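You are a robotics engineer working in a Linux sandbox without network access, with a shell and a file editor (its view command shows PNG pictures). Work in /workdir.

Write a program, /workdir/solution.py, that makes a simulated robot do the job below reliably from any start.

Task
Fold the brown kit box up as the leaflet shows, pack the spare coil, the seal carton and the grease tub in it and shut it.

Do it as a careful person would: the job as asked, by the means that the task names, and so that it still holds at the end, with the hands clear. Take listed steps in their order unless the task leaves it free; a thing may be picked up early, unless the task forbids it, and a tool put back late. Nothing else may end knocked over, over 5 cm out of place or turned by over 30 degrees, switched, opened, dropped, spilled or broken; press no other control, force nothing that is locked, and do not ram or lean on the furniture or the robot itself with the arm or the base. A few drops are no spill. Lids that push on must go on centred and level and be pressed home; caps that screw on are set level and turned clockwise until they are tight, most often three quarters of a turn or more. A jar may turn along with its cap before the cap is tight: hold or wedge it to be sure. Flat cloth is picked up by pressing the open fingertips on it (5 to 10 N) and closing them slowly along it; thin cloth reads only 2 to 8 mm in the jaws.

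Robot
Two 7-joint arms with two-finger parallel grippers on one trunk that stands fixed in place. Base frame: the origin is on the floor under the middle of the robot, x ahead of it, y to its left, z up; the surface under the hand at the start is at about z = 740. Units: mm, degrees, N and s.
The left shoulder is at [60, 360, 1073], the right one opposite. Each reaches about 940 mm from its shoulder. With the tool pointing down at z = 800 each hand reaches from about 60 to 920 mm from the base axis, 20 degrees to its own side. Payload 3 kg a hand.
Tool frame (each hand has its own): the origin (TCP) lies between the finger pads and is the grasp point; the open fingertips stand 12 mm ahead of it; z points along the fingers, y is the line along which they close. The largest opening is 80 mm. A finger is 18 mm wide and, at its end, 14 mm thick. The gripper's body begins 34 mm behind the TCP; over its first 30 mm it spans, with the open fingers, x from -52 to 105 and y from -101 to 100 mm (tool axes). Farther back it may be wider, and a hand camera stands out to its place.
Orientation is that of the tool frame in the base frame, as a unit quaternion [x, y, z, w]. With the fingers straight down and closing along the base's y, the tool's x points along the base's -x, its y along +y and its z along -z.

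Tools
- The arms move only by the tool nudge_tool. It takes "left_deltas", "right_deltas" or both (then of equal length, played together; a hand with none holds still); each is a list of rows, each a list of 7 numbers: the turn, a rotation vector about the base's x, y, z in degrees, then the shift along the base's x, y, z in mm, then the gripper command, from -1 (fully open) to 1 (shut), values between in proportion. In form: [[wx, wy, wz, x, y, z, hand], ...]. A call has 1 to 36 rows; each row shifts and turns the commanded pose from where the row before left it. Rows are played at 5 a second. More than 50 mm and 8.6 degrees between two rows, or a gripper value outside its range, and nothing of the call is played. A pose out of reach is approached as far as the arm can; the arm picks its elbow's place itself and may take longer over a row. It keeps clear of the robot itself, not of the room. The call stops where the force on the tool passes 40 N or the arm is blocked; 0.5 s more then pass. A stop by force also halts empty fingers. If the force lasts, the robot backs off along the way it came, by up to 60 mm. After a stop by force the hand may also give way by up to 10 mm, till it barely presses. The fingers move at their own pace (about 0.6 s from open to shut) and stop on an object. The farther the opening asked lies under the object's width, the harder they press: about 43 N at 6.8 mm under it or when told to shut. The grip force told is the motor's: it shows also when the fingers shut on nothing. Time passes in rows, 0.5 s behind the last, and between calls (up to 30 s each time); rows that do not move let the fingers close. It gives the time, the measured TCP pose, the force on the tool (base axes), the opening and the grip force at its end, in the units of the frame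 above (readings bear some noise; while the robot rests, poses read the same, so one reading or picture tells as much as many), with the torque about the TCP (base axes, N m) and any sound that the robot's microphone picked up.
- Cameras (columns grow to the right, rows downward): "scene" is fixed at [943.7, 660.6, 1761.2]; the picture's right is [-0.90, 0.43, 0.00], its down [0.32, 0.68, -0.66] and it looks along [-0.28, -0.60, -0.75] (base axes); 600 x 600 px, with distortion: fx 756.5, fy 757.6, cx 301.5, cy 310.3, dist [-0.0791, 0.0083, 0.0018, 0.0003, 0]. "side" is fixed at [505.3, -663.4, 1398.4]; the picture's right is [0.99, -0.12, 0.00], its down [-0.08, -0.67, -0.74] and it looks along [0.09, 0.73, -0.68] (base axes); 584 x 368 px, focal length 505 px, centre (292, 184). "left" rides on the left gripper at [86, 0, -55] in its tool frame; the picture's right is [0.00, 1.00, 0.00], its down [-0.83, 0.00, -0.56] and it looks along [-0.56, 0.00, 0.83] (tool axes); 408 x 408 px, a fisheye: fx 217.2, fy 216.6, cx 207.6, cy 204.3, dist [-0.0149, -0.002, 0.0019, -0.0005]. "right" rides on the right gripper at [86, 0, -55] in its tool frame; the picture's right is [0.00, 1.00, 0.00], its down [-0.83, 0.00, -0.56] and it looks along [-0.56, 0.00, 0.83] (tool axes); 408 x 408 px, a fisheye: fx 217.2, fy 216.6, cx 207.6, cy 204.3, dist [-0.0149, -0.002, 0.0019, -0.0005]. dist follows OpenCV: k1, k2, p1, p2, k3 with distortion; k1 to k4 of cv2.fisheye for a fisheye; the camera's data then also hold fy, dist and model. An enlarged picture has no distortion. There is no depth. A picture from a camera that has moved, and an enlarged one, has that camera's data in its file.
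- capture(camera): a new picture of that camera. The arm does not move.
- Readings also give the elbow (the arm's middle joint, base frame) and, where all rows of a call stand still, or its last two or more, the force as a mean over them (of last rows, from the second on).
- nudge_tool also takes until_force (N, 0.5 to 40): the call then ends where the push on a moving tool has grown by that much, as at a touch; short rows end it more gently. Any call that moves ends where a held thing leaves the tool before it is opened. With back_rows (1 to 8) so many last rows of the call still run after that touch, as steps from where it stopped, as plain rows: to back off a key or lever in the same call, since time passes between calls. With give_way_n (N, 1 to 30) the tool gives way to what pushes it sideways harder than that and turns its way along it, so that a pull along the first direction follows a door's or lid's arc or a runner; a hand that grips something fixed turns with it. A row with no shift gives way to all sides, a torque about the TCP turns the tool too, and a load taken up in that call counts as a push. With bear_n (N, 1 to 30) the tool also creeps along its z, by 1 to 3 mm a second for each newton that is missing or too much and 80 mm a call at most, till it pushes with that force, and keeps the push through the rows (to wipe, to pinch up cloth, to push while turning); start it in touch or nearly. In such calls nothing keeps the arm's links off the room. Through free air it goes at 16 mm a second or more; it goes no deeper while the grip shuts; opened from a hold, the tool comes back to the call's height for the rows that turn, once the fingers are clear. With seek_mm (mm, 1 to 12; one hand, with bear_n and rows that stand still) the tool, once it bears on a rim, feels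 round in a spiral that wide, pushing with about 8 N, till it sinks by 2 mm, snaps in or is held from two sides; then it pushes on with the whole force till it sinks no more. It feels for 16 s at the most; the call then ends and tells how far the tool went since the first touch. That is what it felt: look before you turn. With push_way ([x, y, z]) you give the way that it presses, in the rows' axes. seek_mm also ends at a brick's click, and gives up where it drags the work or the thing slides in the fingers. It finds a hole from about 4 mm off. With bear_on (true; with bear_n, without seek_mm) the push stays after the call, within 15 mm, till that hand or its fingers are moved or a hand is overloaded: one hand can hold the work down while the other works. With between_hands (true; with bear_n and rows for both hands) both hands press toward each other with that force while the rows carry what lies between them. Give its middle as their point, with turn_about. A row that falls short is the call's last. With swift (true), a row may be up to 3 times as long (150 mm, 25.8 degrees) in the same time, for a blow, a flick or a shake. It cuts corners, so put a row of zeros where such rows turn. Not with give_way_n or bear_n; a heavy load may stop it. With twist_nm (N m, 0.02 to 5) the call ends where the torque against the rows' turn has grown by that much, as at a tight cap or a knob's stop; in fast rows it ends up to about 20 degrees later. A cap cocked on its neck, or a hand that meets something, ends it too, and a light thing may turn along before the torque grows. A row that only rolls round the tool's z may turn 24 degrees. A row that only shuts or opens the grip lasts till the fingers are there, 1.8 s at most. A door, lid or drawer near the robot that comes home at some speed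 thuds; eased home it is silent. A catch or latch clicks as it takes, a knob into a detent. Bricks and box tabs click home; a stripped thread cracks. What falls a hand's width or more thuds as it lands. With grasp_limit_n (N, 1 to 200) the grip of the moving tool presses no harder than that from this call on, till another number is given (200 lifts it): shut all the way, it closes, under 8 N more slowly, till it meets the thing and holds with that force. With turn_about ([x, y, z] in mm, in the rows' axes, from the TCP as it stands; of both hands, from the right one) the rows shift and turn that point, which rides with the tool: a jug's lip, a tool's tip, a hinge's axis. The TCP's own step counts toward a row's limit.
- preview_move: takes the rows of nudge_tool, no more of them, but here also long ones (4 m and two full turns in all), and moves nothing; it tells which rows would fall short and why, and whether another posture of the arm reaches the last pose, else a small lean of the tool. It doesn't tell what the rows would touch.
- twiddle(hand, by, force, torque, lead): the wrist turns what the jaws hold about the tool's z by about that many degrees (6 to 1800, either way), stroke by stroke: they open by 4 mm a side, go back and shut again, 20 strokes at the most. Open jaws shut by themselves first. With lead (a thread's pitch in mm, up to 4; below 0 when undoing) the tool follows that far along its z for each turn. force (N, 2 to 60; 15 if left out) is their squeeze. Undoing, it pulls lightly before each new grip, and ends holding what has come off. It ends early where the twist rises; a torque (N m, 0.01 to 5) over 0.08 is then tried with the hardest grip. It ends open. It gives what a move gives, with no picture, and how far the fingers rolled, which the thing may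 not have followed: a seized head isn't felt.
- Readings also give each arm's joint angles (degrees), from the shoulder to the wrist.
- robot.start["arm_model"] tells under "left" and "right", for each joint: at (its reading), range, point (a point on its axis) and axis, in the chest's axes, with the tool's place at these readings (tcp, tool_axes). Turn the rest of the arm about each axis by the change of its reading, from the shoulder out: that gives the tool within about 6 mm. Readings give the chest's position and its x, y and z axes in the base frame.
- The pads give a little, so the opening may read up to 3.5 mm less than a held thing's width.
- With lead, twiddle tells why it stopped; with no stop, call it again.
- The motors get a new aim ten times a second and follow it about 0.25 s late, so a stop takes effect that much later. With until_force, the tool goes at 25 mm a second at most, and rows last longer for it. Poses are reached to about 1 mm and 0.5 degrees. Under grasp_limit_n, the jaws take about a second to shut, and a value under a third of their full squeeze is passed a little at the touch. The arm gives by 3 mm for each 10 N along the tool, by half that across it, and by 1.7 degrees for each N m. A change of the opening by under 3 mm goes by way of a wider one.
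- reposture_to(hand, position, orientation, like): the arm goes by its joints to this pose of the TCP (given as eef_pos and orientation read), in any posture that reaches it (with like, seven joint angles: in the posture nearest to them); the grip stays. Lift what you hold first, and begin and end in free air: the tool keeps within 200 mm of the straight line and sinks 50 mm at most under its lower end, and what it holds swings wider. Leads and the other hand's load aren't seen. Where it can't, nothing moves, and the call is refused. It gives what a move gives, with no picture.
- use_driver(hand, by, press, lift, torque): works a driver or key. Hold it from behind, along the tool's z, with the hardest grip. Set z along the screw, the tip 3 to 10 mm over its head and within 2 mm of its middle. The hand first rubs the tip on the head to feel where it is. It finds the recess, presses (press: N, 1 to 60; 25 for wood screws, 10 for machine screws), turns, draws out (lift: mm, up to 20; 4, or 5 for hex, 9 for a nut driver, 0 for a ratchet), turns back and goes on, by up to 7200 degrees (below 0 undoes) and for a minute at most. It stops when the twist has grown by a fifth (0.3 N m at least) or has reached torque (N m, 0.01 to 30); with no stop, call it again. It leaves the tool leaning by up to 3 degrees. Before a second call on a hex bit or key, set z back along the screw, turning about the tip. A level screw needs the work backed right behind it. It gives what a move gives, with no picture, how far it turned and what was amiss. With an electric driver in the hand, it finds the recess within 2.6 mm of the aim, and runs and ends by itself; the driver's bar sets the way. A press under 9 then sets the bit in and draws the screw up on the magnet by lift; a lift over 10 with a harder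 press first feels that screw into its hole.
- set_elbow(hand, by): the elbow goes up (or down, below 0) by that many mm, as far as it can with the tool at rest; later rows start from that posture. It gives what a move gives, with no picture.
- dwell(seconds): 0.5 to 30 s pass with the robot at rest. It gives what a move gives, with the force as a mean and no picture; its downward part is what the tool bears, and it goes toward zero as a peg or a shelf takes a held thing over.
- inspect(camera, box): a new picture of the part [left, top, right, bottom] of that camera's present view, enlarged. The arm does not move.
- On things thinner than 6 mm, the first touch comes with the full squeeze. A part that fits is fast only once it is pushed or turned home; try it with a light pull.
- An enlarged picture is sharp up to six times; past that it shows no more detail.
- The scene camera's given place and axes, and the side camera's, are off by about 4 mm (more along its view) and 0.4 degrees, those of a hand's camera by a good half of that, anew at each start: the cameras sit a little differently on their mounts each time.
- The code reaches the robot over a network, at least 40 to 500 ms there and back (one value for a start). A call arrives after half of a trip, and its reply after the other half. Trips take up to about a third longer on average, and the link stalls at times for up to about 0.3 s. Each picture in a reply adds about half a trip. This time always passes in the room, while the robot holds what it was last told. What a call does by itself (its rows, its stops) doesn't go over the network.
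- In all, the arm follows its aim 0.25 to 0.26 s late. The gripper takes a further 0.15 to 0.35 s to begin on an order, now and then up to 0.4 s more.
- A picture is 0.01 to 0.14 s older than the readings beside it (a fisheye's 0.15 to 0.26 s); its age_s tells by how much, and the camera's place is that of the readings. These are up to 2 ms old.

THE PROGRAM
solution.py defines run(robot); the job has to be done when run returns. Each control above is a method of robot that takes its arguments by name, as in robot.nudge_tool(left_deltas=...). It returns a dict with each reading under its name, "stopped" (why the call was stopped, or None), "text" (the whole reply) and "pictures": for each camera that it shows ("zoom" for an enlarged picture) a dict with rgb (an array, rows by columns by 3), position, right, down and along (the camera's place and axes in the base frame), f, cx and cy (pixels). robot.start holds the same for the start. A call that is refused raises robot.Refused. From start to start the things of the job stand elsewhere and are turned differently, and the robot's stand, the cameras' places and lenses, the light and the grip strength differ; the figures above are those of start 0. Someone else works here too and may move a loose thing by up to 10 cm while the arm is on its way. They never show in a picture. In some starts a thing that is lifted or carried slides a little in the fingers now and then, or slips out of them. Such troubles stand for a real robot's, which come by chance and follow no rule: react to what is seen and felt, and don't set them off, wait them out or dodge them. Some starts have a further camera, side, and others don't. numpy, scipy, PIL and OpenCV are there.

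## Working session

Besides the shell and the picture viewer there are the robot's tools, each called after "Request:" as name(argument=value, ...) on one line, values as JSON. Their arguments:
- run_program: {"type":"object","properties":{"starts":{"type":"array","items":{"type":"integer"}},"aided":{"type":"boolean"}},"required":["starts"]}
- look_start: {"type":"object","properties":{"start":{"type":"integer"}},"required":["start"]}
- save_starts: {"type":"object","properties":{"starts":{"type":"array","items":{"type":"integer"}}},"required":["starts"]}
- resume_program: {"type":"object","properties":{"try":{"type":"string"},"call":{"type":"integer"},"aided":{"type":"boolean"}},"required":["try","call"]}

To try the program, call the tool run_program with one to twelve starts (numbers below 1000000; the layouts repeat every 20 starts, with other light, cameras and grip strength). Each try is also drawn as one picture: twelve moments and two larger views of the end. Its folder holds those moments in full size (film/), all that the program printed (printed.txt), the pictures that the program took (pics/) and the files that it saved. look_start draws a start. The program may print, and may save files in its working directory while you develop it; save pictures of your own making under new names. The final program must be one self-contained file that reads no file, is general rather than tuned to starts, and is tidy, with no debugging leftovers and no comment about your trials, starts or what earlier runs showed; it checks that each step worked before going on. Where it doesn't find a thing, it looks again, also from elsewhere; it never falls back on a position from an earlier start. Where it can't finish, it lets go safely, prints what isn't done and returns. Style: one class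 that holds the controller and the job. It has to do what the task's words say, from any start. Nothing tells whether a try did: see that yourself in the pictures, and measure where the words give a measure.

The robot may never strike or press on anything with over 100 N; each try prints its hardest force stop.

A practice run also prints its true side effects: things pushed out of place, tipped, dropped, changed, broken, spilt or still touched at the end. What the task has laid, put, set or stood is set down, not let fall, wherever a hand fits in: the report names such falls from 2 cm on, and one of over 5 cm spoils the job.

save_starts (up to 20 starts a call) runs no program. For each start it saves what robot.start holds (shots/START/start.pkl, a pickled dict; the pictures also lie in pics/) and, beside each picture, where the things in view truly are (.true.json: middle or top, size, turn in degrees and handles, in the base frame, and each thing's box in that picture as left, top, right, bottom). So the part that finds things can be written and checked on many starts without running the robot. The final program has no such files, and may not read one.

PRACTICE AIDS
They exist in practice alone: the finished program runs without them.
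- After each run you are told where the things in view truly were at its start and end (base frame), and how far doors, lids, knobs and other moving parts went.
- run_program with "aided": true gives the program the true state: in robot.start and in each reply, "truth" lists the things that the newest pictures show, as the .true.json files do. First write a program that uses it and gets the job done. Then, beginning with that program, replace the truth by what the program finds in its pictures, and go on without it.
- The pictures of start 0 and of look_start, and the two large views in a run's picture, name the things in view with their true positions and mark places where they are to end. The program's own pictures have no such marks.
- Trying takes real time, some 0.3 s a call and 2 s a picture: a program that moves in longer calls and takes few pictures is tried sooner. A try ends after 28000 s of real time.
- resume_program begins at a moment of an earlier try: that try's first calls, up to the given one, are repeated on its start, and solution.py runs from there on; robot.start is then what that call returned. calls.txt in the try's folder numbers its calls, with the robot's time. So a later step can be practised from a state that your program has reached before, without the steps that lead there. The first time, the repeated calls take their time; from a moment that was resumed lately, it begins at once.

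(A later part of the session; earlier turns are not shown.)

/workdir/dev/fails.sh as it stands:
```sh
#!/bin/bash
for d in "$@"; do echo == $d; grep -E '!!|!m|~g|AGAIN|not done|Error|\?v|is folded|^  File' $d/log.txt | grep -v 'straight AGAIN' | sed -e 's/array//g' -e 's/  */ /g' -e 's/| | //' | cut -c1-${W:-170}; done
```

Request:
run_program(starts=[262,266,270,272,275,277,263,273,279,264], aided=true)

```text
start 262: the program ran to its end; ended at 1631 s after 1203 calls; force stops 1, the hardest at 40 N; side effects: none; picture: runs/052_start262/film.png
truly, at the start (base frame, mm): brown kit box middle [473.0, -91.0, 741.0], turned -87.0 degrees; spare coil middle [474.0, 63.0, 754.0], turned 154.0 degrees; brown kit box inside top [475.0, -91.0, 743.0], turned -87.0 degrees; seal carton middle [621.0, 98.0, 753.0], turned 0.0 degrees; grease tub middle [370.0, -325.0, 754.0], turned 88.0 degrees; brown kit box right side middle [478.0, -194.0, 741.0], turned to 0.0 degrees (shut 90.0, open 0.0); brown kit box right front ear middle [385.0, -199.0, 741.0], turned to -0.0 degrees (shut 90.0, open 0.0); brown kit box right back ear middle [568.0, -190.0, 741.0], turned to 0.0 degrees (shut 90.0, open 0.0); brown kit box front wall middle [382.0, -96.0, 741.0], turned to -0.0 degrees (shut 90.0, open 0.0); brown kit box left back ear middle [558.0, 16.0, 741.0], turned to 0.0 degrees (shut 90.0, open 0.0); brown kit box left lid wing middle [647.0, 11.0, 741.0], turned to 0.0 degrees (shut 90.0, open 0.0); brown kit box wall top middle [357.0, -97.0, 741.0], turned to -0.0 degrees (shut 90.0, open 0.0); brown kit box inner wall middle [333.0, -98.0, 741.0], turned to 0.0 degrees (shut 90.0, open 0.0); brown kit box back wall middle [564.0, -87.0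, 741.0], turned to -0.0 degrees (shut 90.0, open 0.0); lifting eye middle [588.0, 307.0, 773.0], turned -90.0 degrees; brown kit box right lid wing middle [656.0, -175.0, 741.0], turned to 0.0 degrees (shut 90.0, open 0.0)
truly, at the end (base frame, mm): brown kit box middle [425.0, -9.0, 741.0], turned -90.0 degrees; spare coil middle [461.0, 28.0, 757.0], turned -91.0 degrees; brown kit box inside top [427.0, -9.0, 743.0], turned -90.0 degrees; seal carton middle [402.0, -9.0, 756.0], turned -93.0 degrees; grease tub middle [459.0, -44.0, 756.0], turned 85.0 degrees; brown kit box right lid wing middle [430.0, -85.0, 765.0], turned to 93.4 degrees (shut 90.0, open 0.0); brown kit box right side middle [425.0, -90.0, 763.0], turned to 89.6 degrees (shut 90.0, open 0.0); brown kit box right back ear middle [491.0, -66.0, 763.0], turned to 89.5 degrees (shut 90.0, open 0.0); sprue bush middle [528.0, 307.0, 761.0], turned -90.0 degrees; brown kit box lid middle [432.0, -9.0, 781.0], turned to 95.4 degrees (shut 90.0, open 0.0); brown kit box right front ear middle [359.0, -63.0, 763.0], turned to 89.5 degrees (shut 90.0, open 0.0); lifting eye middle [588.0, 307.0, 773.0], turned -90.0 degrees; brown kit box back wall middle [496.0, -9.0, 763.0], turned to 87.3 degrees (shut 90.0, open 0.0); locating ring middle [438.0, 302.0, 745.0], turned 90.0 degrees; brown kit box wall top middle [359.0, -8.0, 785.0], turned to 82.4 degrees (shut 90.0, open 0.0); core insert middle [438.0, 365.0, 751.0], turned -90.0 degrees
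truly, parts that move: brown kit box right side turns from 90 (shut) to 0 (open) degrees: 0 at the start, 0 to 156.5 on the way, 89.6 at the end; brown kit box right front ear turns from 90 (shut) to 0 (open) degrees: -0 at the start, -62.9 to 151.5 on the way, 89.5 at the end; brown kit box right back ear turns from 90 (shut) to 0 (open) degrees: 0 at the start, -65.3 to 143.9 on the way, 89.5 at the end; brown kit box front wall turns from 90 (shut) to 0 (open) degrees: -0 at the start, -0.1 to 90.7 on the way, 89.4 at the end; brown kit box left back ear turns from 90 (shut) to 0 (open) degrees: 0 at the start, -57.6 to 146.4 on the way, 89.4 at the end; brown kit box left lid wing turns from 90 (shut) to 0 (open) degrees: 0 at the start, -0.1 to 161.2 on the way, 91.3 at the end; brown kit box wall top turns from 90 (shut) to 0 (open) degrees: -0 at the start, -0 to 97.7 on the way, 82.4 at the end; brown kit box inner wall turns from 90 (shut) to 0 (open) degrees: 0 at the start, -1.5 to 108.3 on the way, 96.5 at the end

start 266: the program ran to its end; ended at 1521 s after 1113 calls; force stops 0; side effects: none; picture: runs/052_start266/film.png
truly, at the start (base frame, mm): brown kit box middle [501.0, -19.0, 741.0], turned -81.0 degrees; spare coil middle [555.0, 274.0, 754.0], turned -129.0 degrees; brown kit box inside top [503.0, -19.0, 743.0], turned -81.0 degrees; seal carton middle [448.0, 188.0, 753.0], turned 98.0 degrees; grease tub middle [731.0, -208.0, 754.0], turned 0.0 degrees; brown kit box right back ear middle [605.0, -107.0, 741.0], turned to 0.0 degrees (shut 90.0, open 0.0); brown kit box right side middle [516.0, -121.0, 741.0], turned to 0.0 degrees (shut 90.0, open 0.0); sprue bush middle [628.0, 357.0, 761.0], turned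 -90.0 degrees; lifting eye middle [688.0, 357.0, 773.0], turned -90.0 degrees; brown kit box right lid wing middle [692.0, -84.0, 741.0], turned to 0.0 degrees (shut 90.0, open 0.0); brown kit box back wall middle [591.0, -5.0, 741.0], turned to -0.0 degrees (shut 90.0, open 0.0); locating ring middle [538.0, 352.0, 745.0], turned 90.0 degrees; brown kit box right front ear middle [425.0, -135.0, 741.0], turned to -0.0 degrees (shut 90.0, open 0.0); guide pillar middle [628.0, 417.0, 761.0], turned -90.0 degrees; brown kit box left back ear middle [575.0, 96.0, 741.0], turned to 0.0 degrees (shut 90.0, open 0.0); return spring middle [688.0, 417.0, 769.0], turned -90.0 degrees
truly, at the end (base frame, mm): brown kit box middle [445.0, -2.0, 741.0], turned -91.0 degrees; spare coil middle [482.0, 34.0, 757.0], turned -91.0 degrees; brown kit box inside top [447.0, -2.0, 743.0], turned -91.0 degrees; seal carton middle [419.0, -1.0, 756.0], turned -91.0 degrees; grease tub middle [478.0, -32.0, 756.0], turned 0.0 degrees; brown kit box right lid wing middle [449.0, -78.0, 766.0], turned to 93.1 degrees (shut 90.0, open 0.0); brown kit box right side middle [444.0, -83.0, 763.0], turned to 89.5 degrees (shut 90.0, open 0.0); brown kit box right back ear middle [510.0, -60.0, 763.0], turned to 89.3 degrees (shut 90.0, open 0.0); brown kit box lid middle [452.0, -2.0, 782.0], turned to 94.8 degrees (shut 90.0, open 0.0); brown kit box right front ear middle [378.0, -56.0, 763.0], turned to 89.5 degrees (shut 90.0, open 0.0); brown kit box back wall middle [515.0, -2.0, 763.0], turned to 87.2 degrees (shut 90.0, open 0.0); brown kit box wall top middle [379.0, -1.0, 785.0], turned to 84.3 degrees (shut 90.0, open 0.0); locating ring middle [538.0, 352.0, 745.0], turned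 90.0 degrees; spacer block middle [443.0, 407.0, 757.0], turned -90.0 degrees; brown kit box lid flap middle [387.0, -1.0, 763.0], turned to 84.8 degrees (shut 90.0, open 0.0); brown kit box inner wall middle [383.0, -1.0, 764.0], turned to 94.7 degrees (shut 90.0, open 0.0)
truly, parts that move: brown kit box right back ear turns from 90 (shut) to 0 (open) degrees: 0 at the start, -60.9 to 146.8 on the way, 89.3 at the end; brown kit box right side turns from 90 (shut) to 0 (open) degrees: 0 at the start, 0 to 155.2 on the way, 89.5 at the end; brown kit box right lid wing turns from 90 (shut) to 0 (open) degrees: 0 at the start, 0 to 159.4 on the way, 93.1 at the end; brown kit box back wall turns from 90 (shut) to 0 (open) degrees: -0 at the start, -2.5 to 90.6 on the way, 87.2 at the end; brown kit box right front ear turns from 90 (shut) to 0 (open) degrees: -0 at the start, -61 to 146.5 on the way, 89.5 at the end; brown kit box left back ear turns from 90 (shut) to 0 (open) degrees: 0 at the start, -55.2 to 145.5 on the way, 89.3 at the end; brown kit box left side turns from 90 (shut) to 0 (open) degrees: 0 at the start, 0 to 153.5 on the way, 89.7 at the end; brown kit box left front ear turns from 90 (shut) to 0 (open) degrees: -0 at the start, -55.3 to 145.8 on the way, 89.5 at the end

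start 270: the program ran to its end; ended at 1660 s after 1016 calls; force stops 1, the hardest at 50 N; side effects: none; picture: runs/052_start270/film.png
truly, at the start (base frame, mm): brown kit box middle [515.0, -59.0, 741.0], turned -95.0 degrees; spare coil middle [565.0, 165.0, 754.0], turned -142.0 degrees; brown kit box inside top [517.0, -59.0, 743.0], turned -95.0 degrees; seal carton middle [715.0, 163.0, 753.0], turned 172.0 degrees; grease tub middle [574.0, -288.0, 754.0], turned 76.0 degrees; brown kit box right side middle [506.0, -162.0, 741.0], turned to 0.0 degrees (shut 90.0, open 0.0); brown kit box right back ear middle [596.0, -169.0, 741.0], turned to 0.0 degrees (shut 90.0, open 0.0); brown kit box right front ear middle [414.0, -154.0, 741.0], turned to -0.0 degrees (shut 90.0, open 0.0); brown kit box left side middle [523.0, 44.0, 741.0], turned to 0.0 degrees (shut 90.0, open 0.0); brown kit box left front ear middle [431.0, 51.0, 741.0], turned to -0.0 degrees (shut 90.0, open 0.0); brown kit box right lid wing middle [685.0, -167.0, 741.0], turned to 0.0 degrees (shut 90.0, open 0.0); brown kit box left back ear middle [613.0, 36.0, 741.0], turned to 0.0 degrees (shut 90.0, open 0.0); locating ring middle [538.0, 302.0, 745.0], turned 90.0 degrees; brown kit box back wall middle [605.0, -67.0, 741.0], turned to -0.0 degrees (shut 90.0, open 0.0); sprue bush middle [628.0, 307.0, 761.0], turned -90.0 degrees; brown kit box front wall middle [424.0, -52.0, 741.0], turned to -0.0 degrees (shut 90.0, open 0.0)
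truly, at the end (base frame, mm): brown kit box middle [468.0, -18.0, 741.0], turned -93.0 degrees; spare coil middle [503.0, 15.0, 757.0], turned 88.0 degrees; brown kit box inside top [469.0, -18.0, 743.0], turned -93.0 degrees; seal carton middle [443.0, -15.0, 756.0], turned 87.0 degrees; grease tub middle [500.0, -52.0, 756.0], turned 73.0 degrees; brown kit box right lid wing middle [468.0, -94.0, 772.0], turned to 94.8 degrees (shut 90.0, open 0.0); brown kit box left lid wing middle [475.0, 59.0, 772.0], turned to 90.6 degrees (shut 90.0, open 0.0); brown kit box right side middle [463.0, -100.0, 763.0], turned to 89.5 degrees (shut 90.0, open 0.0); brown kit box left side middle [472.0, 64.0, 763.0], turned to 89.8 degrees (shut 90.0, open 0.0); brown kit box right back ear middle [531.0, -78.0, 763.0], turned to 89.3 degrees (shut 90.0, open 0.0); brown kit box left back ear middle [536.0, 36.0, 763.0], turned to 89.3 degrees (shut 90.0, open 0.0); brown kit box lid middle [475.0, -18.0, 787.0], turned to 90.5 degrees (shut 90.0, open 0.0); brown kit box left front ear middle [405.0, 40.0, 763.0], turned to 89.5 degrees (shut 90.0, open 0.0); brown kit box right front ear middle [399.0, -69.0, 763.0], turned to 89.5 degrees (shut 90.0, open 0.0); brown kit box back wall middle [538.0, -21.0, 763.0], turned to 86.8 degrees (shut 90.0, open 0.0); locating ring middle [538.0, 302.0, 745.0], turned 90.0 degrees
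truly, parts that move: brown kit box right side turns from 90 (shut) to 0 (open) degrees: 0 at the start, 0 to 155.5 on the way, 89.5 at the end; brown kit box right back ear turns from 90 (shut) to 0 (open) degrees: 0 at the start, -61.9 to 146.6 on the way, 89.3 at the end; brown kit box right front ear turns from 90 (shut) to 0 (open) degrees: -0 at the start, -62 to 147.7 on the way, 89.5 at the end; brown kit box left side turns from 90 (shut) to 0 (open) degrees: 0 at the start, 0 to 154.8 on the way, 89.8 at the end; brown kit box left front ear turns from 90 (shut) to 0 (open) degrees: -0 at the start, -59.7 to 148.7 on the way, 89.5 at the end; brown kit box right lid wing turns from 90 (shut) to 0 (open) degrees: 0 at the start, 0 to 161.6 on the way, 94.8 at the end; brown kit box left back ear turns from 90 (shut) to 0 (open) degrees: 0 at the start, -59.7 to 145.5 on the way, 89.3 at the end; brown kit box back wall turns from 90 (shut) to 0 (open) degrees: -0 at the start, -2.6 to 90.6 on the way, 86.8 at the end

start 272: the program ran to its end; ended at 1208 s after 977 calls; force stops 0; side effects: none; picture: runs/052_start272/film.png
truly, at the start (base frame, mm): brown kit box middle [478.0, 80.0, 741.0], turned -84.0 degrees; spare coil middle [373.0, 263.0, 754.0], turned -15.0 degrees; brown kit box inside top [480.0, 80.0, 743.0], turned -84.0 degrees; seal carton middle [573.0, 278.0, 753.0], turned -39.0 degrees; grease tub middle [412.0, -257.0, 754.0], turned -128.0 degrees; lifting eye middle [588.0, 357.0, 773.0], turned -90.0 degrees; sprue bush middle [528.0, 357.0, 761.0], turned -90.0 degrees; return spring middle [588.0, 417.0, 769.0], turned -90.0 degrees; guide pillar middle [528.0, 417.0, 761.0], turned -90.0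 degrees; pin holder middle [558.0, 417.0, 754.0], turned -90.0 degrees; return spring middle [588.0, 477.0, 769.0], turned -90.0 degrees; guide pillar middle [528.0, 477.0, 761.0], turned -90.0 degrees; locating ring middle [438.0, 352.0, 745.0], turned 90.0 degrees; core insert middle [438.0, 415.0, 751.0], turned -90.0 degrees; core insert middle [438.0, 477.0, 751.0], turned -90.0 degrees; brown kit box left back ear middle [557.0, 192.0, 741.0], turned to 0.0 degrees (shut 90.0, open 0.0)
truly, at the end (base frame, mm): brown kit box middle [426.0, -1.0, 741.0], turned -91.0 degrees; spare coil middle [464.0, 33.0, 757.0], turned -91.0 degrees; brown kit box inside top [428.0, -1.0, 743.0], turned -91.0 degrees; seal carton middle [403.0, -1.0, 756.0], turned -91.0 degrees; grease tub middle [459.0, -34.0, 756.0], turned -129.0 degrees; brown kit box left lid wing middle [432.0, 76.0, 766.0], turned to 90.1 degrees (shut 90.0, open 0.0); brown kit box left side middle [427.0, 81.0, 763.0], turned to 89.6 degrees (shut 90.0, open 0.0); brown kit box right lid wing middle [430.0, -76.0, 766.0], turned to 96.0 degrees (shut 90.0, open 0.0); brown kit box right side middle [425.0, -82.0, 763.0], turned to 89.4 degrees (shut 90.0, open 0.0); brown kit box left back ear middle [493.0, 56.0, 763.0], turned to 89.3 degrees (shut 90.0, open 0.0); brown kit box right back ear middle [491.0, -59.0, 763.0], turned to 89.4 degrees (shut 90.0, open 0.0); brown kit box lid middle [433.0, -1.0, 783.0], turned to 94.5 degrees (shut 90.0, open 0.0); brown kit box left front ear middle [361.0, 55.0, 763.0], turned to 89.5 degrees (shut 90.0, open 0.0); brown kit box right front ear middle [359.0, -55.0, 763.0], turned to 89.5 degrees (shut 90.0, open 0.0); brown kit box back wall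 middle [496.0, -2.0, 763.0], turned to 87.2 degrees (shut 90.0, open 0.0); brown kit box wall top middle [360.0, 0.0, 785.0], turned to 83.1 degrees (shut 90.0, open 0.0)
truly, parts that move: brown kit box left back ear turns from 90 (shut) to 0 (open) degrees: 0 at the start, -63.9 to 146.1 on the way, 89.3 at the end; brown kit box left side turns from 90 (shut) to 0 (open) degrees: 0 at the start, -0.1 to 156.1 on the way, 89.6 at the end; brown kit box left front ear turns from 90 (shut) to 0 (open) degrees: -0 at the start, -62.7 to 147.3 on the way, 89.5 at the end; brown kit box back wall turns from 90 (shut) to 0 (open) degrees: -0 at the start, -2.9 to 90.6 on the way, 87.2 at the end; brown kit box front wall turns from 90 (shut) to 0 (open) degrees: -0 at the start, -0.1 to 90.6 on the way, 89.3 at the end; brown kit box left lid wing turns from 90 (shut) to 0 (open) degrees: 0 at the start, -0.1 to 159.1 on the way, 90.1 at the end; brown kit box wall top turns from 90 (shut) to 0 (open) degrees: -0 at the start, -0.1 to 97.9 on the way, 83.1 at the end; brown kit box right side turns from 90 (shut) to 0 (open) degrees: 0 at the start, 0 to 155.6 on the way, 89.4 at the end

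start 275: the program ran to its end; ended at 1092 s after 727 calls; force stops 2, the hardest at 45 N; side effects: none; picture: runs/052_start275/film.png
truly, at the start (base frame, mm): brown kit box middle [464.0, -97.0, 741.0], turned -78.0 degrees; spare coil middle [431.0, 193.0, 754.0], turned 3.0 degrees; brown kit box inside top [466.0, -96.0, 743.0], turned -78.0 degrees; seal carton middle [602.0, 189.0, 753.0], turned 127.0 degrees; grease tub middle [601.0, -244.0, 754.0], turned 30.0 degrees; sprue bush middle [578.0, 307.0, 761.0], turned -90.0 degrees; brown kit box right back ear middle [573.0, -179.0, 741.0], turned to 0.0 degrees (shut 90.0, open 0.0); locating ring middle [488.0, 302.0, 745.0], turned 90.0 degrees; brown kit box right lid wing middle [658.0, -151.0, 741.0], turned to 0.0 degrees (shut 90.0, open 0.0); lifting eye middle [638.0, 307.0, 773.0], turned -90.0 degrees; brown kit box right side middle [485.0, -198.0, 741.0], turned to 0.0 degrees (shut 90.0, open 0.0); core insert middle [488.0, 365.0, 751.0], turned -90.0 degrees; guide pillar middle [578.0, 367.0, 761.0], turned -90.0 degrees; spacer block middle [393.0, 357.0, 757.0], turned -90.0 degrees; return spring middle [638.0, 367.0, 769.0], turned -90.0 degrees; brown kit box back wall middle [553.0, -78.0, 741.0], turned to -0.0 degrees (shut 90.0, open 0.0)
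truly, at the end (base frame, mm): brown kit box middle [487.0, -11.0, 742.0], turned -89.0 degrees; spare coil middle [436.0, 201.0, 754.0], turned 180.0 degrees; brown kit box inside top [489.0, -11.0, 743.0], turned -89.0 degrees; seal carton middle [587.0, 214.0, 753.0], turned -180.0 degrees; grease tub middle [601.0, -244.0, 754.0], turned 30.0 degrees; sprue bush middle [578.0, 307.0, 761.0], turned -90.0 degrees; locating ring middle [488.0, 302.0, 745.0], turned 90.0 degrees; core insert middle [488.0, 365.0, 751.0], turned -90.0 degrees; spacer block middle [393.0, 357.0, 757.0], turned -90.0 degrees; guide pillar middle [578.0, 367.0, 761.0], turned -90.0 degrees; lifting eye middle [638.0, 307.0, 773.0], turned -90.0 degrees; return spring middle [638.0, 367.0, 769.0], turned -90.0 degrees; pin holder middle [608.0, 367.0, 754.0], turned -90.0 degrees; guide pillar middle [578.0, 427.0, 761.0], turned -90.0 degrees; spacer block middle [393.0, 427.0, 757.0], turned -90.0 degrees; brown kit box right side middle [488.0, -92.0, 763.0], turned to 91.6 degrees (shut 90.0, open 0.0)
truly, parts that move: brown kit box right back ear turns from 90 (shut) to 0 (open) degrees: 0 at the start, -65 to 147.1 on the way, 84.8 at the end; brown kit box right lid wing turns from 90 (shut) to 0 (open) degrees: 0 at the start, 0 to 0.3 on the way, 0.3 at the end; brown kit box right side turns from 90 (shut) to 0 (open) degrees: 0 at the start, 0 to 156.4 on the way, 91.6 at the end; brown kit box back wall turns from 90 (shut) to 0 (open) degrees: -0 at the start, -2.6 to 0.8 on the way, -0.1 at the end; brown kit box right front ear turns from 90 (shut) to 0 (open) degrees: -0 at the start, -63.7 to 147.9 on the way, 87.8 at the end; brown kit box front wall turns from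 90 (shut) to 0 (open) degrees: -0 at the start, -0.1 to 90.7 on the way, 36.5 at the end; brown kit box wall top turns from 90 (shut) to 0 (open) degrees: -0 at the start, -1.3 to 110 on the way, 65.5 at the end; brown kit box inner wall turns from 90 (shut) to 0 (open) degrees: -0 at the start, -1.1 to 35.1 on the way, 15.8 at the end

start 277: the program ran to its end; ended at 1454 s after 1183 calls; force stops 0; side effects: none; picture: runs/052_start277/film.png
truly, at the start (base frame, mm): brown kit box middle [480.0, -23.0, 741.0], turned -87.0 degrees; spare coil middle [395.0, 175.0, 754.0], turned 60.0 degrees; brown kit box inside top [481.0, -23.0, 743.0], turned -87.0 degrees; seal carton middle [680.0, 170.0, 753.0], turned 151.0 degrees; grease tub middle [609.0, -229.0, 754.0], turned -6.0 degrees; lifting eye middle [638.0, 357.0, 773.0], turned -90.0 degrees; sprue bush middle [578.0, 357.0, 761.0], turned -90.0 degrees; return spring middle [638.0, 417.0, 769.0], turned -90.0 degrees; guide pillar middle [578.0, 417.0, 761.0], turned -90.0 degrees; brown kit box left lid wing middle [653.0, 81.0, 741.0], turned to 0.0 degrees (shut 90.0, open 0.0); pin holder middle [608.0, 417.0, 754.0], turned -90.0 degrees; brown kit box left back ear middle [564.0, 85.0, 741.0], turned to 0.0 degrees (shut 90.0, open 0.0); locating ring middle [488.0, 352.0, 745.0], turned 90.0 degrees; return spring middle [638.0, 477.0, 769.0], turned -90.0 degrees; core insert middle [488.0, 415.0, 751.0], turned -90.0 degrees; guide pillar middle [578.0, 477.0, 761.0], turned -90.0 degrees
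truly, at the end (base frame, mm): brown kit box middle [429.0, 4.0, 741.0], turned -90.0 degrees; spare coil middle [470.0, 38.0, 757.0], turned -90.0 degrees; brown kit box inside top [431.0, 4.0, 743.0], turned -90.0 degrees; seal carton middle [408.0, 4.0, 756.0], turned -90.0 degrees; grease tub middle [464.0, -29.0, 756.0], turned -3.0 degrees; brown kit box right lid wing middle [434.0, -72.0, 766.0], turned to 93.6 degrees (shut 90.0, open 0.0); brown kit box right side middle [429.0, -78.0, 763.0], turned to 89.5 degrees (shut 90.0, open 0.0); brown kit box right back ear middle [495.0, -53.0, 763.0], turned to 89.3 degrees (shut 90.0, open 0.0); brown kit box lid middle [436.0, 4.0, 782.0], turned to 94.9 degrees (shut 90.0, open 0.0); brown kit box right front ear middle [363.0, -51.0, 763.0], turned to 89.5 degrees (shut 90.0, open 0.0); brown kit box back wall middle [499.0, 4.0, 763.0], turned to 87.2 degrees (shut 90.0, open 0.0); brown kit box wall top middle [363.0, 4.0, 785.0], turned to 85.6 degrees (shut 90.0, open 0.0); locating ring middle [488.0, 352.0, 745.0], turned 90.0 degrees; sprue bush middle [578.0, 357.0, 761.0], turned -90.0 degrees; brown kit box lid flap middle [371.0, 4.0, 763.0], turned to 84.7 degrees (shut 90.0, open 0.0); brown kit box inner wall middle [367.0, 4.0, 764.0], turned to 93.4 degrees (shut 90.0, open 0.0)
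truly, parts that move: brown kit box left lid wing turns from 90 (shut) to 0 (open) degrees: 0 at the start, -0.1 to 161.3 on the way, 92 at the end; brown kit box left back ear turns from 90 (shut) to 0 (open) degrees: 0 at the start, -63.3 to 145.5 on the way, 89.3 at the end; brown kit box right side turns from 90 (shut) to 0 (open) degrees: 0 at the start, 0 to 155.9 on the way, 89.5 at the end; brown kit box right front ear turns from 90 (shut) to 0 (open) degrees: -0 at the start, -63.2 to 147.9 on the way, 89.5 at the end; brown kit box left side turns from 90 (shut) to 0 (open) degrees: 0 at the start, 0 to 155.9 on the way, 89.5 at the end; brown kit box right back ear turns from 90 (shut) to 0 (open) degrees: 0 at the start, -63.1 to 147.2 on the way, 89.3 at the end; brown kit box left front ear turns from 90 (shut) to 0 (open) degrees: -0 at the start, -63.4 to 153.2 on the way, 89.5 at the end; brown kit box front wall turns from 90 (shut) to 0 (open) degrees: -0 at the start, -0.1 to 90.7 on the way, 89.3 at the end

start 263: the program ran to its end; ended at 1554 s after 1126 calls; force stops 0; side effects: none; picture: runs/052_start263/film.png
truly, at the start (base frame, mm): brown kit box middle [412.0, -26.0, 741.0], turned -23.0 degrees; spare coil middle [663.0, 337.0, 754.0], turned 160.0 degrees; brown kit box inside top [413.0, -24.0, 743.0], turned -23.0 degrees; seal carton middle [359.0, 291.0, 753.0], turned 37.0 degrees; grease tub middle [563.0, -177.0, 754.0], turned 168.0 degrees; locating ring middle [438.0, 402.0, 745.0], turned 90.0 degrees; sprue bush middle [528.0, 407.0, 761.0], turned -90.0 degrees; brown kit box lid flap middle [511.0, 212.0, 741.0], turned to 0.0 degrees (shut 90.0, open 0.0); brown kit box left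 lid wing middle [395.0, 175.0, 741.0], turned to 0.0 degrees (shut 90.0, open 0.0); core insert middle [438.0, 465.0, 751.0], turned -90.0 degrees; spacer block middle [343.0, 457.0, 757.0], turned -90.0 degrees; lifting eye middle [588.0, 407.0, 773.0], turned -90.0 degrees; guide pillar middle [528.0, 467.0, 761.0], turned -90.0 degrees; brown kit box right front ear middle [471.0, -151.0, 741.0], turned to -0.0 degrees (shut 90.0, open 0.0); brown kit box lid middle [480.0, 137.0, 741.0], turned to 0.0 degrees (shut 90.0, open 0.0); brown kit box right side middle [507.0, -65.0, 741.0], turned to 0.0 degrees (shut 90.0, open 0.0)
truly, at the end (base frame, mm): brown kit box middle [430.0, 6.0, 741.0], turned -91.0 degrees; spare coil middle [456.0, 40.0, 757.0], turned -91.0 degrees; brown kit box inside top [432.0, 6.0, 743.0], turned -91.0 degrees; seal carton middle [400.0, 6.0, 756.0], turned 89.0 degrees; grease tub middle [464.0, -29.0, 756.0], turned 127.0 degrees; brown kit box right lid wing middle [434.0, -70.0, 766.0], turned to 94.3 degrees (shut 90.0, open 0.0); brown kit box right side middle [429.0, -76.0, 763.0], turned to 89.5 degrees (shut 90.0, open 0.0); brown kit box right back ear middle [496.0, -52.0, 763.0], turned to 89.3 degrees (shut 90.0, open 0.0); brown kit box lid middle [437.0, 6.0, 782.0], turned to 94.7 degrees (shut 90.0, open 0.0); brown kit box right front ear middle [364.0, -48.0, 763.0], turned to 89.5 degrees (shut 90.0, open 0.0); brown kit box back wall middle [500.0, 5.0, 763.0], turned to 87.2 degrees (shut 90.0, open 0.0); brown kit box wall top middle [364.0, 6.0, 785.0], turned to 82.8 degrees (shut 90.0, open 0.0); sprue bush middle [528.0, 407.0, 761.0], turned -90.0 degrees; brown kit box lid flap middle [373.0,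 6.0, 763.0], turned to 84.9 degrees (shut 90.0, open 0.0); brown kit box inner wall middle [368.0, 6.0, 764.0], turned to 96.2 degrees (shut 90.0, open 0.0); brown kit box front wall middle [361.0, 6.0, 763.0], turned to 89.4 degrees (shut 90.0, open 0.0)
truly, parts that move: brown kit box lid flap turns from 90 (shut) to 0 (open) degrees: 0 at the start, 0 to 107.5 on the way, 84.9 at the end; brown kit box left lid wing turns from 90 (shut) to 0 (open) degrees: 0 at the start, -0.1 to 159.3 on the way, 90.3 at the end; brown kit box right front ear turns from 90 (shut) to 0 (open) degrees: -0 at the start, -59.8 to 146.3 on the way, 89.5 at the end; brown kit box lid turns from 90 (shut) to 0 (open) degrees: 0 at the start, -0.6 to 94.7 on the way, 94.7 at the end; brown kit box right side turns from 90 (shut) to 0 (open) degrees: 0 at the start, 0 to 154.8 on the way, 89.5 at the end; brown kit box inner wall turns from 90 (shut) to 0 (open) degrees: 0 at the start, -1.5 to 108.9 on the way, 96.2 at the end; brown kit box right lid wing turns from 90 (shut) to 0 (open) degrees: 0 at the start, -0.1 to 161.4 on the way, 94.3 at the end; brown kit box wall top turns from 90 (shut) to 0 (open) degrees: -0 at the start, -0.5 to 97.9 on the way, 82.8 at the end

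start 273: the program ran to its end; ended at 1366 s after 1104 calls; force stops 0; side effects: none; picture: runs/052_start273/film.png
truly, at the start (base frame, mm): brown kit box middle [588.0, -136.0, 741.0], turned -88.0 degrees; spare coil middle [616.0, 134.0, 754.0], turned 9.0 degrees; brown kit box inside top [590.0, -136.0, 743.0], turned -88.0 degrees; seal carton middle [493.0, 162.0, 753.0], turned 170.0 degrees; grease tub middle [653.0, -320.0, 754.0], turned -125.0 degrees; brown kit box right side middle [592.0, -239.0, 741.0], turned to 0.0 degrees (shut 90.0, open 0.0); brown kit box right front ear middle [499.0, -242.0, 741.0], turned to -0.0 degrees (shut 90.0, open 0.0); brown kit box right back ear middle [682.0, -235.0, 741.0], turned to 0.0 degrees (shut 90.0, open 0.0); locating ring middle [588.0, 252.0, 745.0], turned 90.0 degrees; spacer block middle [493.0, 307.0, 757.0], turned -90.0 degrees; brown kit box left front ear middle [492.0, -36.0, 741.0], turned to -0.0 degrees (shut 90.0, open 0.0); sprue bush middle [678.0, 257.0, 761.0], turned -90.0 degrees; brown kit box left side middle [585.0, -32.0, 741.0], turned to 0.0 degrees (shut 90.0, open 0.0); core insert middle [588.0, 315.0, 751.0], turned -90.0 degrees; brown kit box front wall middle [498.0, -139.0, 741.0], turned to -0.0 degrees (shut 90.0, open 0.0); brown kit box right lid wing middle [771.0, -222.0, 741.0], turned to 0.0 degrees (shut 90.0, open 0.0)
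truly, at the end (base frame, mm): brown kit box middle [491.0, -58.0, 741.0], turned -91.0 degrees; spare coil middle [521.0, -24.0, 757.0], turned 89.0 degrees; brown kit box inside top [492.0, -58.0, 743.0], turned -91.0 degrees; seal carton middle [465.0, -58.0, 756.0], turned 89.0 degrees; grease tub middle [525.0, -90.0, 756.0], turned -125.0 degrees; brown kit box left lid wing middle [497.0, 19.0, 766.0], turned to 92.5 degrees (shut 90.0, open 0.0); brown kit box right lid wing middle [494.0, -134.0, 766.0], turned to 93.8 degrees (shut 90.0, open 0.0); brown kit box left side middle [492.0, 24.0, 763.0], turned to 89.7 degrees (shut 90.0, open 0.0); brown kit box right side middle [489.0, -139.0, 763.0], turned to 89.6 degrees (shut 90.0, open 0.0); brown kit box right back ear middle [556.0, -116.0, 763.0], turned to 89.3 degrees (shut 90.0, open 0.0); brown kit box left back ear middle [557.0, -1.0, 763.0], turned to 89.3 degrees (shut 90.0, open 0.0); brown kit box lid middle [498.0, -58.0, 782.0], turned to 95.0 degrees (shut 90.0, open 0.0); brown kit box left front ear middle [425.0, -2.0, 763.0], turned to 89.5 degrees (shut 90.0, open 0.0); brown kit box right front ear middle [424.0, -111.0, 763.0], turned to 89.5 degrees (shut 90.0, open 0.0); locating ring middle [588.0, 252.0, 745.0], turned 90.0 degrees; brown kit box back wall middle [561.0, -59.0, 763.0], turned to 87.2 degrees (shut 90.0, open 0.0)
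truly, parts that move: brown kit box right side turns from 90 (shut) to 0 (open) degrees: 0 at the start, 0 to 155.5 on the way, 89.6 at the end; brown kit box right front ear turns from 90 (shut) to 0 (open) degrees: -0 at the start, -62 to 150 on the way, 89.5 at the end; brown kit box right back ear turns from 90 (shut) to 0 (open) degrees: 0 at the start, -62 to 147.7 on the way, 89.3 at the end; brown kit box left front ear turns from 90 (shut) to 0 (open) degrees: -0 at the start, -58.6 to 147.7 on the way, 89.5 at the end; brown kit box left side turns from 90 (shut) to 0 (open) degrees: 0 at the start, -0.1 to 154.5 on the way, 89.7 at the end; brown kit box front wall turns from 90 (shut) to 0 (open) degrees: -0 at the start, -0.1 to 90.6 on the way, 89.3 at the end; brown kit box right lid wing turns from 90 (shut) to 0 (open) degrees: 0 at the start, 0 to 160.9 on the way, 93.8 at the end; brown kit box wall top turns from 90 (shut) to 0 (open) degrees: -0 at the start, -0.5 to 97.8 on the way, 84.4 at the end

start 279: the program ran to its end; ended at 1589 s after 1207 calls; force stops 0; side effects: none; picture: runs/052_start279/film.png
truly, at the start (base frame, mm): brown kit box middle [547.0, -63.0, 741.0], turned -103.0 degrees; spare coil middle [745.0, 145.0, 754.0], turned -26.0 degrees; brown kit box inside top [548.0, -63.0, 743.0], turned -103.0 degrees; seal carton middle [470.0, 219.0, 753.0], turned -147.0 degrees; grease tub middle [506.0, -337.0, 754.0], turned 171.0 degrees; brown kit box right back ear middle [612.0, -183.0, 741.0], turned to 0.0 degrees (shut 90.0, open 0.0); brown kit box right side middle [524.0, -163.0, 741.0], turned to 0.0 degrees (shut 90.0, open 0.0); brown kit box right lid wing middle [701.0,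 -192.0, 741.0], turned to 0.0 degrees (shut 90.0, open 0.0); sprue bush middle [628.0, 307.0, 761.0], turned -90.0 degrees; locating ring middle [538.0, 302.0, 745.0], turned 90.0 degrees; lifting eye middle [688.0, 307.0, 773.0], turned -90.0 degrees; core insert middle [538.0, 365.0, 751.0], turned -90.0 degrees; brown kit box back wall middle [635.0, -82.0, 741.0], turned to -0.0 degrees (shut 90.0, open 0.0); guide pillar middle [628.0, 367.0, 761.0], turned -90.0 degrees; spacer block middle [443.0, 357.0, 757.0], turned -90.0 degrees; brown kit box right front ear middle [434.0, -143.0, 741.0], turned to -0.0 degrees (shut 90.0, open 0.0)
truly, at the end (base frame, mm): brown kit box middle [446.0, -13.0, 741.0], turned -91.0 degrees; brown kit box inside top [448.0, -13.0, 743.0], turned -91.0 degrees; seal carton middle [423.0, -12.0, 756.0], turned -92.0 degrees; grease tub middle [482.0, -48.0, 756.0], turned 169.0 degrees; brown kit box right lid wing middle [449.0, -89.0, 766.0], turned to 94.1 degrees (shut 90.0, open 0.0); brown kit box right side middle [444.0, -95.0, 763.0], turned to 89.5 degrees (shut 90.0, open 0.0); brown kit box right back ear middle [511.0, -72.0, 763.0], turned to 89.4 degrees (shut 90.0, open 0.0); brown kit box lid middle [453.0, -13.0, 782.0], turned to 94.7 degrees (shut 90.0, open 0.0); brown kit box right front ear middle [379.0, -66.0, 763.0], turned to 89.5 degrees (shut 90.0, open 0.0); brown kit box back wall middle [516.0, -15.0, 763.0], turned to 87.2 degrees (shut 90.0, open 0.0); spacer block middle [443.0, 357.0, 757.0], turned -90.0 degrees; locating ring middle [538.0, 302.0, 745.0], turned 90.0 degrees; brown kit box wall top middle [380.0, -11.0, 785.0], turned to 85.4 degrees (shut 90.0, open 0.0); core insert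 middle [538.0, 365.0, 751.0], turned -90.0 degrees; brown kit box lid flap middle [388.0, -11.0, 763.0], turned to 84.8 degrees (shut 90.0, open 0.0); brown kit box inner wall middle [384.0, -11.0, 764.0], turned to 93.6 degrees (shut 90.0, open 0.0)
truly, parts that move: brown kit box right back ear turns from 90 (shut) to 0 (open) degrees: 0 at the start, -59.8 to 145.4 on the way, 89.4 at the end; brown kit box right side turns from 90 (shut) to 0 (open) degrees: 0 at the start, 0 to 154.8 on the way, 89.5 at the end; brown kit box right lid wing turns from 90 (shut) to 0 (open) degrees: 0 at the start, 0 to 161 on the way, 94.1 at the end; brown kit box back wall turns from 90 (shut) to 0 (open) degrees: -0 at the start, -3 to 90.6 on the way, 87.2 at the end; brown kit box right front ear turns from 90 (shut) to 0 (open) degrees: -0 at the start, -59.8 to 145.9 on the way, 89.5 at the end; brown kit box left front ear turns from 90 (shut) to 0 (open) degrees: -0 at the start, -57.6 to 148.2 on the way, 89.5 at the end; brown kit box front wall turns from 90 (shut) to 0 (open) degrees: -0 at the start, -0.1 to 90.7 on the way, 89.3 at the end; brown kit box wall top turns from 90 (shut) to 0 (open) degrees: -0 at the start, -0.1 to 97.8 on the way, 85.4 at the end

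start 264: the program ran to its end; ended at 1413 s after 1106 calls; force stops 0; side effects: none; picture: runs/052_start264/film.png
truly, at the start (base frame, mm): brown kit box middle [573.0, 26.0, 741.0], turned -104.0 degrees; spare coil middle [573.0, 183.0, 754.0], turned 147.0 degrees; brown kit box inside top [575.0, 26.0, 743.0], turned -104.0 degrees; seal carton middle [719.0, 180.0, 753.0], turned -41.0 degrees; grease tub middle [629.0, -245.0, 754.0], turned 106.0 degrees; locating ring middle [538.0, 352.0, 745.0], turned 90.0 degrees; spacer block middle [443.0, 407.0, 757.0], turned -90.0 degrees; sprue bush middle [628.0, 357.0, 761.0], turned -90.0 degrees; brown kit box left front ear middle [508.0, 149.0, 741.0], turned to -0.0 degrees (shut 90.0, open 0.0); core insert middle [538.0, 415.0, 751.0], turned -90.0 degrees; guide pillar middle [628.0, 417.0, 761.0], turned -90.0 degrees; spacer block middle [443.0, 477.0, 757.0], turned -90.0 degrees; lifting eye middle [688.0, 357.0, 773.0], turned -90.0 degrees; brown kit box right back ear middle [636.0, -95.0, 741.0], turned to 0.0 degrees (shut 90.0, open 0.0); brown kit box left side middle [598.0, 127.0, 741.0], turned to 0.0 degrees (shut 90.0, open 0.0); core insert middle [538.0, 477.0, 751.0], turned -90.0 degrees
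truly, at the end (base frame, mm): brown kit box middle [443.0, -1.0, 741.0], turned -90.0 degrees; spare coil middle [484.0, 34.0, 757.0], turned -90.0 degrees; brown kit box inside top [445.0, -1.0, 743.0], turned -90.0 degrees; grease tub middle [477.0, -33.0, 756.0], turned 106.0 degrees; brown kit box right lid wing middle [449.0, -77.0, 766.0], turned to 94.8 degrees (shut 90.0, open 0.0); brown kit box right side middle [444.0, -83.0, 763.0], turned to 89.5 degrees (shut 90.0, open 0.0); brown kit box right back ear middle [509.0, -58.0, 763.0], turned to 89.3 degrees (shut 90.0, open 0.0); brown kit box lid middle [450.0, -1.0, 782.0], turned to 94.9 degrees (shut 90.0, open 0.0); brown kit box right front ear middle [378.0, -57.0, 763.0], turned to 89.5 degrees (shut 90.0, open 0.0); brown kit box back wall middle [513.0, -1.0, 763.0], turned to 87.2 degrees (shut 90.0, open 0.0); brown kit box wall top middle [377.0, -2.0, 785.0], turned to 83.5 degrees (shut 90.0, open 0.0); locating ring middle [538.0, 352.0, 745.0], turned 90.0 degrees; brown kit box lid flap middle [385.0, -2.0, 763.0], turned to 84.6 degrees (shut 90.0, open 0.0); spacer block middle [443.0, 407.0, 757.0], turned -90.0 degrees; brown kit box inner wall middle [381.0, -2.0, 764.0], turned to 95.5 degrees (shut 90.0, open 0.0); brown kit box front wall middle [374.0, -2.0, 763.0], turned to 89.3 degrees (shut 90.0, open 0.0)
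truly, parts that move: brown kit box left front ear turns from 90 (shut) to 0 (open) degrees: -0 at the start, -63.9 to 149.1 on the way, 89.5 at the end; brown kit box right back ear turns from 90 (shut) to 0 (open) degrees: 0 at the start, -63.8 to 147.6 on the way, 89.3 at the end; brown kit box left side turns from 90 (shut) to 0 (open) degrees: 0 at the start, -0.1 to 156.2 on the way, 89.8 at the end; brown kit box right side turns from 90 (shut) to 0 (open) degrees: 0 at the start, 0 to 156.1 on the way, 89.5 at the end; brown kit box inner wall turns from 90 (shut) to 0 (open) degrees: 0 at the start, -1.5 to 107.7 on the way, 95.5 at the end; brown kit box wall top turns from 90 (shut) to 0 (open) degrees: -0 at the start, -0.4 to 97.8 on the way, 83.5 at the end; brown kit box right front ear turns from 90 (shut) to 0 (open) degrees: -0 at the start, -63.8 to 149.5 on the way, 89.5 at the end; brown kit box front wall turns from 90 (shut) to 0 (open) degrees: -0 at the start, -0.1 to 90.7 on the way, 89.3 at the end
```

```bash
cd /workdir/runs; W=260 ../dev/fails.sh 052_* | grep -v -E '~g .*\[(99|2.|1.), (99|2.|1.)' | grep -v 'raise the front wall AGAIN' | cut -c1-240; for s in 270 262; do echo $s; sed -n '/## shut the lid @/,$p' 052_start$s/log.txt | cut -c1-150 | head -48; done
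```

```text
== 052_start262
58 !! the seal carton has moved w=79.7,79.7 d-1,3,-0 
71 ## move the seal carton aside AGAIN @474,-95,3 sw1,0 d-1,4,-0 
685 !m raise_front:891 stopped in row 3 (right hand): F at 40 N (the readings are from after the stop); the commanded pose is now the measured one[-176. -52. 2.]sw9,13 d3,-1,0 
1381 !! INJECTED w=2.9,50.3 d-2,-0,-1 
1402 ## set the tray down AGAIN @388,-34,-9 sw-1,0 d-1,1,0 
1430 ## shut the lid AGAIN @431,-11,0 sw-1,0 d-1,1,-0 
1472 !! the fingers do not hold what they should w=5.4,50.7 d-11,4,11 L-1,4,2 R1,-3,2
1493 ## set the tray down AGAIN @421,-5,13 sw-1,0 d-0,0,-0 
1517 ## shut the lid AGAIN @432,-8,0 sw-1,0 d-1,-0,-0 
The box is folded, packed and shut.
== 052_start263
30 !! the grease tub has slipped out w=80.2,14.7 d-1,1,-0 
1186 ## fold the flap AGAIN @334,4,-1 sw-2,-3 d0,-1,0 
The box is folded, packed and shut.
== 052_start264
206 ## fold the right side AGAIN @505,4,2 sw-0,1 d-0,0,-1 
The box is folded, packed and shut.
== 052_start266
1265 !! the seal carton has slipped out w=0.0,80.1 d-0,-0,0 
1278 ## pack the seal carton AGAIN @450,-6,-0 sw-0,-0 d-0,-1,0 
1361 !! INJECTED w=49.8,50.1 d-0,-1,0 R1,-1,2
1379 ## set the tray down AGAIN @421,-8,-0 sw-0,-0 d-1,-0,0 
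1404 ## shut the lid AGAIN @450,-2,-0 sw-1,-0 d-1,0,0 
The box is folded, packed and shut.
== 052_start270
66 !! the seal carton has moved w=80.1,79.6 d2,2,-0 
82 ## move the seal carton aside AGAIN @513,-57,-5 sw0,0 d2,-2,-0 
1601 !! INJECTED w=29.8,49.9 d2,-0,0 
1624 ?v v45 n2 1.00 d-1,-0,0 bw=87/86 l=81/82 f=70/91
1624 ## shut the lid AGAIN @453,-13,-0 sw0,-0 d-1,-0,0 
1636 !m swing_lid:1158 stopped in row 8 (left hand): F at 50 N (the readings are from after the stop); the commanded pose is now the measured one[-41. 81. 51.]sw-47,11 | f=87 iw=88 l=90 wt=92 | d14,-5,-3 L-2,0,4
1659 ?v v46 n2 1.00 d-1,-0,-0 f=55/87
The box is folded, packed and shut.
== 052_start272
647 !! INJECTED w=9.5,79.2 d4,0,0 
663 ## fold the back wall AGAIN @399,3,-1 sw0,-1 d-0,-0,-0 
The box is folded, packed and shut.
== 052_start273
1173 !! the spare coil has slipped out w=0.0,79.8 d0,-0,0 
1186 ## pack the spare coil AGAIN @501,-60,0 sw0,0 d0,-0,-0 
The box is folded, packed and shut.
== 052_start275
885 !! INJECTED w=35.2,77.7 d2,1,0 L6,-2,4 R-1,-2,19
907 ## lock the front wall AGAIN @459,-10,2 sw-0,-0 d-0,-0,0 
975 !m roll_front:920 stopped in row 7 (left hand): F at 44 N (the readings are from after the stop); the commanded pose is now the measured one[-69. 40. 33.]sw5,11 | iw=20 wt=106 | d2,-2,0 L-1,-2,4
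977 !m release:416 a hand falls short[163. -22. 109.]sw5,10 d3,-1,0 L-1,-1,3
996 ?v v27 n2 0.98 d-0,-1,0 fw=36/38 wt=50/64 iw=37/16 lfe=91/88 rfe=90/88
996 ## lock the front wall AGAIN @469,-8,2 sw-0,0 d-0,-1,0 
1060 !m roll_front:920 stopped in row 8 (left hand): F at 45 N (the readings are from after the stop); the commanded pose is now the measured one[-69. 40. 34.]sw5,12 | iw=19 lfe=88 | d1,-2,1 L0,-0,4 R0,-1,3
1082 ?v v29 n2 0.96 d0,-1,-0 fw=34/36 wt=49/66 iw=102/16 lfe=82/81 rfe=91/88
The job is not done. Could not lock the front wall, nor do what follows it: 3 tries have failed.
== 052_start277
1148 !! the grease tub has moved w=80.1,79.9 d-0,-0,0 
1160 ## pack the grease tub AGAIN @430,0,-0 sw0,0 d-1,-0,0 
1328 !! INJECTED w=29.7,49.9 d-0,-1,0 
1348 ## shut the lid AGAIN @432,4,-0 sw0,-0 d-1,-1,0 
The box is folded, packed and shut.
== 052_start279
275 ## fold the left side AGAIN @507,-8,1 sw0,1 d0,-1,0 
1175 ## fold the flap AGAIN @378,-8,-1 sw-6,-3 d1,-0,-0 
1236 ## fold the flap AGAIN @379,-8,-1 sw-6,-3 d0,-1,-0 
The box is folded, packed and shut.
270
1508 ## shut the lid @450,-13,-0 sw3,1 | | d0,-0,0 
1536 swing_lid:1161 | bw=91 lbe=90 l=28 | d-1,-0,-1 
1545 swing_lid:1163 | l=23 rbe=90 | d-9,-0,-1 
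1549 swing_lid:1164 | l=28 | d0,-0,0 
1556 swing_lid:1165 | l=64 | d1,-1,0 R0,0,3
1572 shut_lid:1186 | f=64 | d0,-1,0 
1584 shut_lid:1189 | f=85 | d0,-1,0 L-3,-0,0
1588 shut_lid:1191 | f=99 l=68 | d0,-1,0 L-2,-0,2 R3,-1,0
1590 shut_lid:1191 | bw=87 f=102 l=72 | d0,-1,0 L-5,1,2 R4,1,-0
1594 shut_lid:1191 | l=77 | d0,-1,0 L-4,0,3 R4,0,-1
1596 shut_lid:1191 | f=98 l=80 | d0,-1,0 L-5,-1,2 R4,-0,1
1601 shut_lid:1192 | f=91 | d2,-0,0 
1601 !! INJECTED w=29.8,49.9 | | d2,-0,0 
reset left [ 3. -1.] 1
reset right [12.  3.] -2
1624 ?v v45 n2 1.00 d-1,-0,0 bw=87/86 l=81/82 f=70/91
1624 ## shut the lid AGAIN @453,-13,-0 sw0,-0 | | d-1,-0,0 
1634 swing_lid:1157 | l=84 | d-0,-1,-1 
1636 !m swing_lid:1158 stopped in row 8 (left hand): F at 50 N (the readings are from after the stop); the commanded pose is now the measured one[-41.
reset left [107. -21.] 0
reset right [38. 11.] -2
1659 ?v v46 n2 1.00 d-1,-0,-0 f=55/87
The box is folded, packed and shut.
1659 END | bw=87 f=87 fw=89 iw=88 lbe=89 lfe=90 ls=90 lw=91 l=90 rbe=89 rfe=90 rs=90 rw=95 wt=92 | d-1,-0,-0 
262
1360 ## shut the lid @431,-15,-0 sw-3,-1 | | d-1,1,-1 
1381 swing_lid:1161 | bw=91 lbe=90 l=29 | d-2,-0,-1 
1381 !! INJECTED w=2.9,50.3 | | d-2,-0,-1 
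1385 release:414 | rbe=90 | d-3,-0,-1 
1390 release:416 | l=25 | d-8,-0,-1 
1392 release:416 | bw=68 l=16 | d-42,-2,-1 
reset left [147. -27.] -3
reset right [50. 12.] -2
1402 look:683 | bw=47 lbe=86 l=13 rbe=85 | d-44,-19,-9 
1402    v47 n2 0.99 d-1,1,0 bw=49/47 l=11/13 f=58/59
1402 ## set the tray down AGAIN @388,-34,-9 sw-1,0 | | d-1,1,0 
1430    v48 n2 1.00 d-1,1,-0 fl=1/0 bw=48/46
1430 ## shut the lid AGAIN @431,-11,0 sw-1,0 | | d-1,1,-0 
1438 swing_lid:1157 | bw=37 | d-9,17,13 
1443 swing_lid:1159 | bw=31 fl=4 l=10 | d-10,4,11 L0,3,1 R1,-3,0
1472 !! the fingers do not hold what they should w=5.4,50.7 | | d-11,4,11 L-1,4,2 R1,-3,2
1474 release:413 | bw=36 fl=0 | d-10,6,13 
reset left [149. -28.] -3
reset right [15.  5.] -1
1493    v49 n2 1.00 d-0,0,-0
1493 ## set the tray down AGAIN @421,-5,13 sw-1,0 | | d-0,0,-0 
1517    v50 n2 0.99 d-1,-0,-0 fl=1/0 bw=38/37
1517 ## shut the lid AGAIN @432,-8,0 sw-1,0 | | d-1,-0,-0 
1537 swing_lid:1161 | bw=91 lbe=90 l=29 | d-1,-0,-0 
1544 swing_lid:1163 | l=24 | d-10,-0,-0 
1547 swing_lid:1164 | l=30 | d-1,-0,-0 
1553 swing_lid:1165 | l=66 rbe=90 | d-0,-1,-0 R-0,1,4
1570 shut_lid:1188 | f=63 l=64 | d-0,-1,1 
1573 shut_lid:1189 | f=83 | d-1,-1,-0 L-3,-1,2
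1576 shut_lid:1191 | f=100 l=69 | d-1,-1,1 L-4,-1,2 R4,0,-0
1578 shut_lid:1191 | bw=88 f=104 l=73 | d-1,-1,-0 L-5,1,2 R5,0,-0
1581 shut_lid:1191 | l=76 | d-1,-1,-0 L-4,-1,2 R4,-0,-0
1583 shut_lid:1191 | f=100 l=80 | d-1,-1,-0 L-4,-0,2 R4,1,0
1586 shut_lid:1192 | f=91 | d2,-1,-0 
1590 shut_lid:1193 | l=86 | d-7,-1,-0 
1599 shut_lid:1196 | f=88 l=91 | d-7,-1,-0 
1604 shut_lid:1196 | f=84 l=95 | d-7,-1,-0 
1625    v51 n2 1.00 d-1,-0,0 bw=87/87 l=92/95 f=87/84
reset left [212.  42.] -3
The box is folded, packed and shut.
1631 END | bw=87 f=84 fw=89 iw=96 lbe=89 lfe=90 ls=90 lw=91 l=95 rbe=90 rfe=90 rs=90 rw=93 wt=82 | d-1,-0,0 
```

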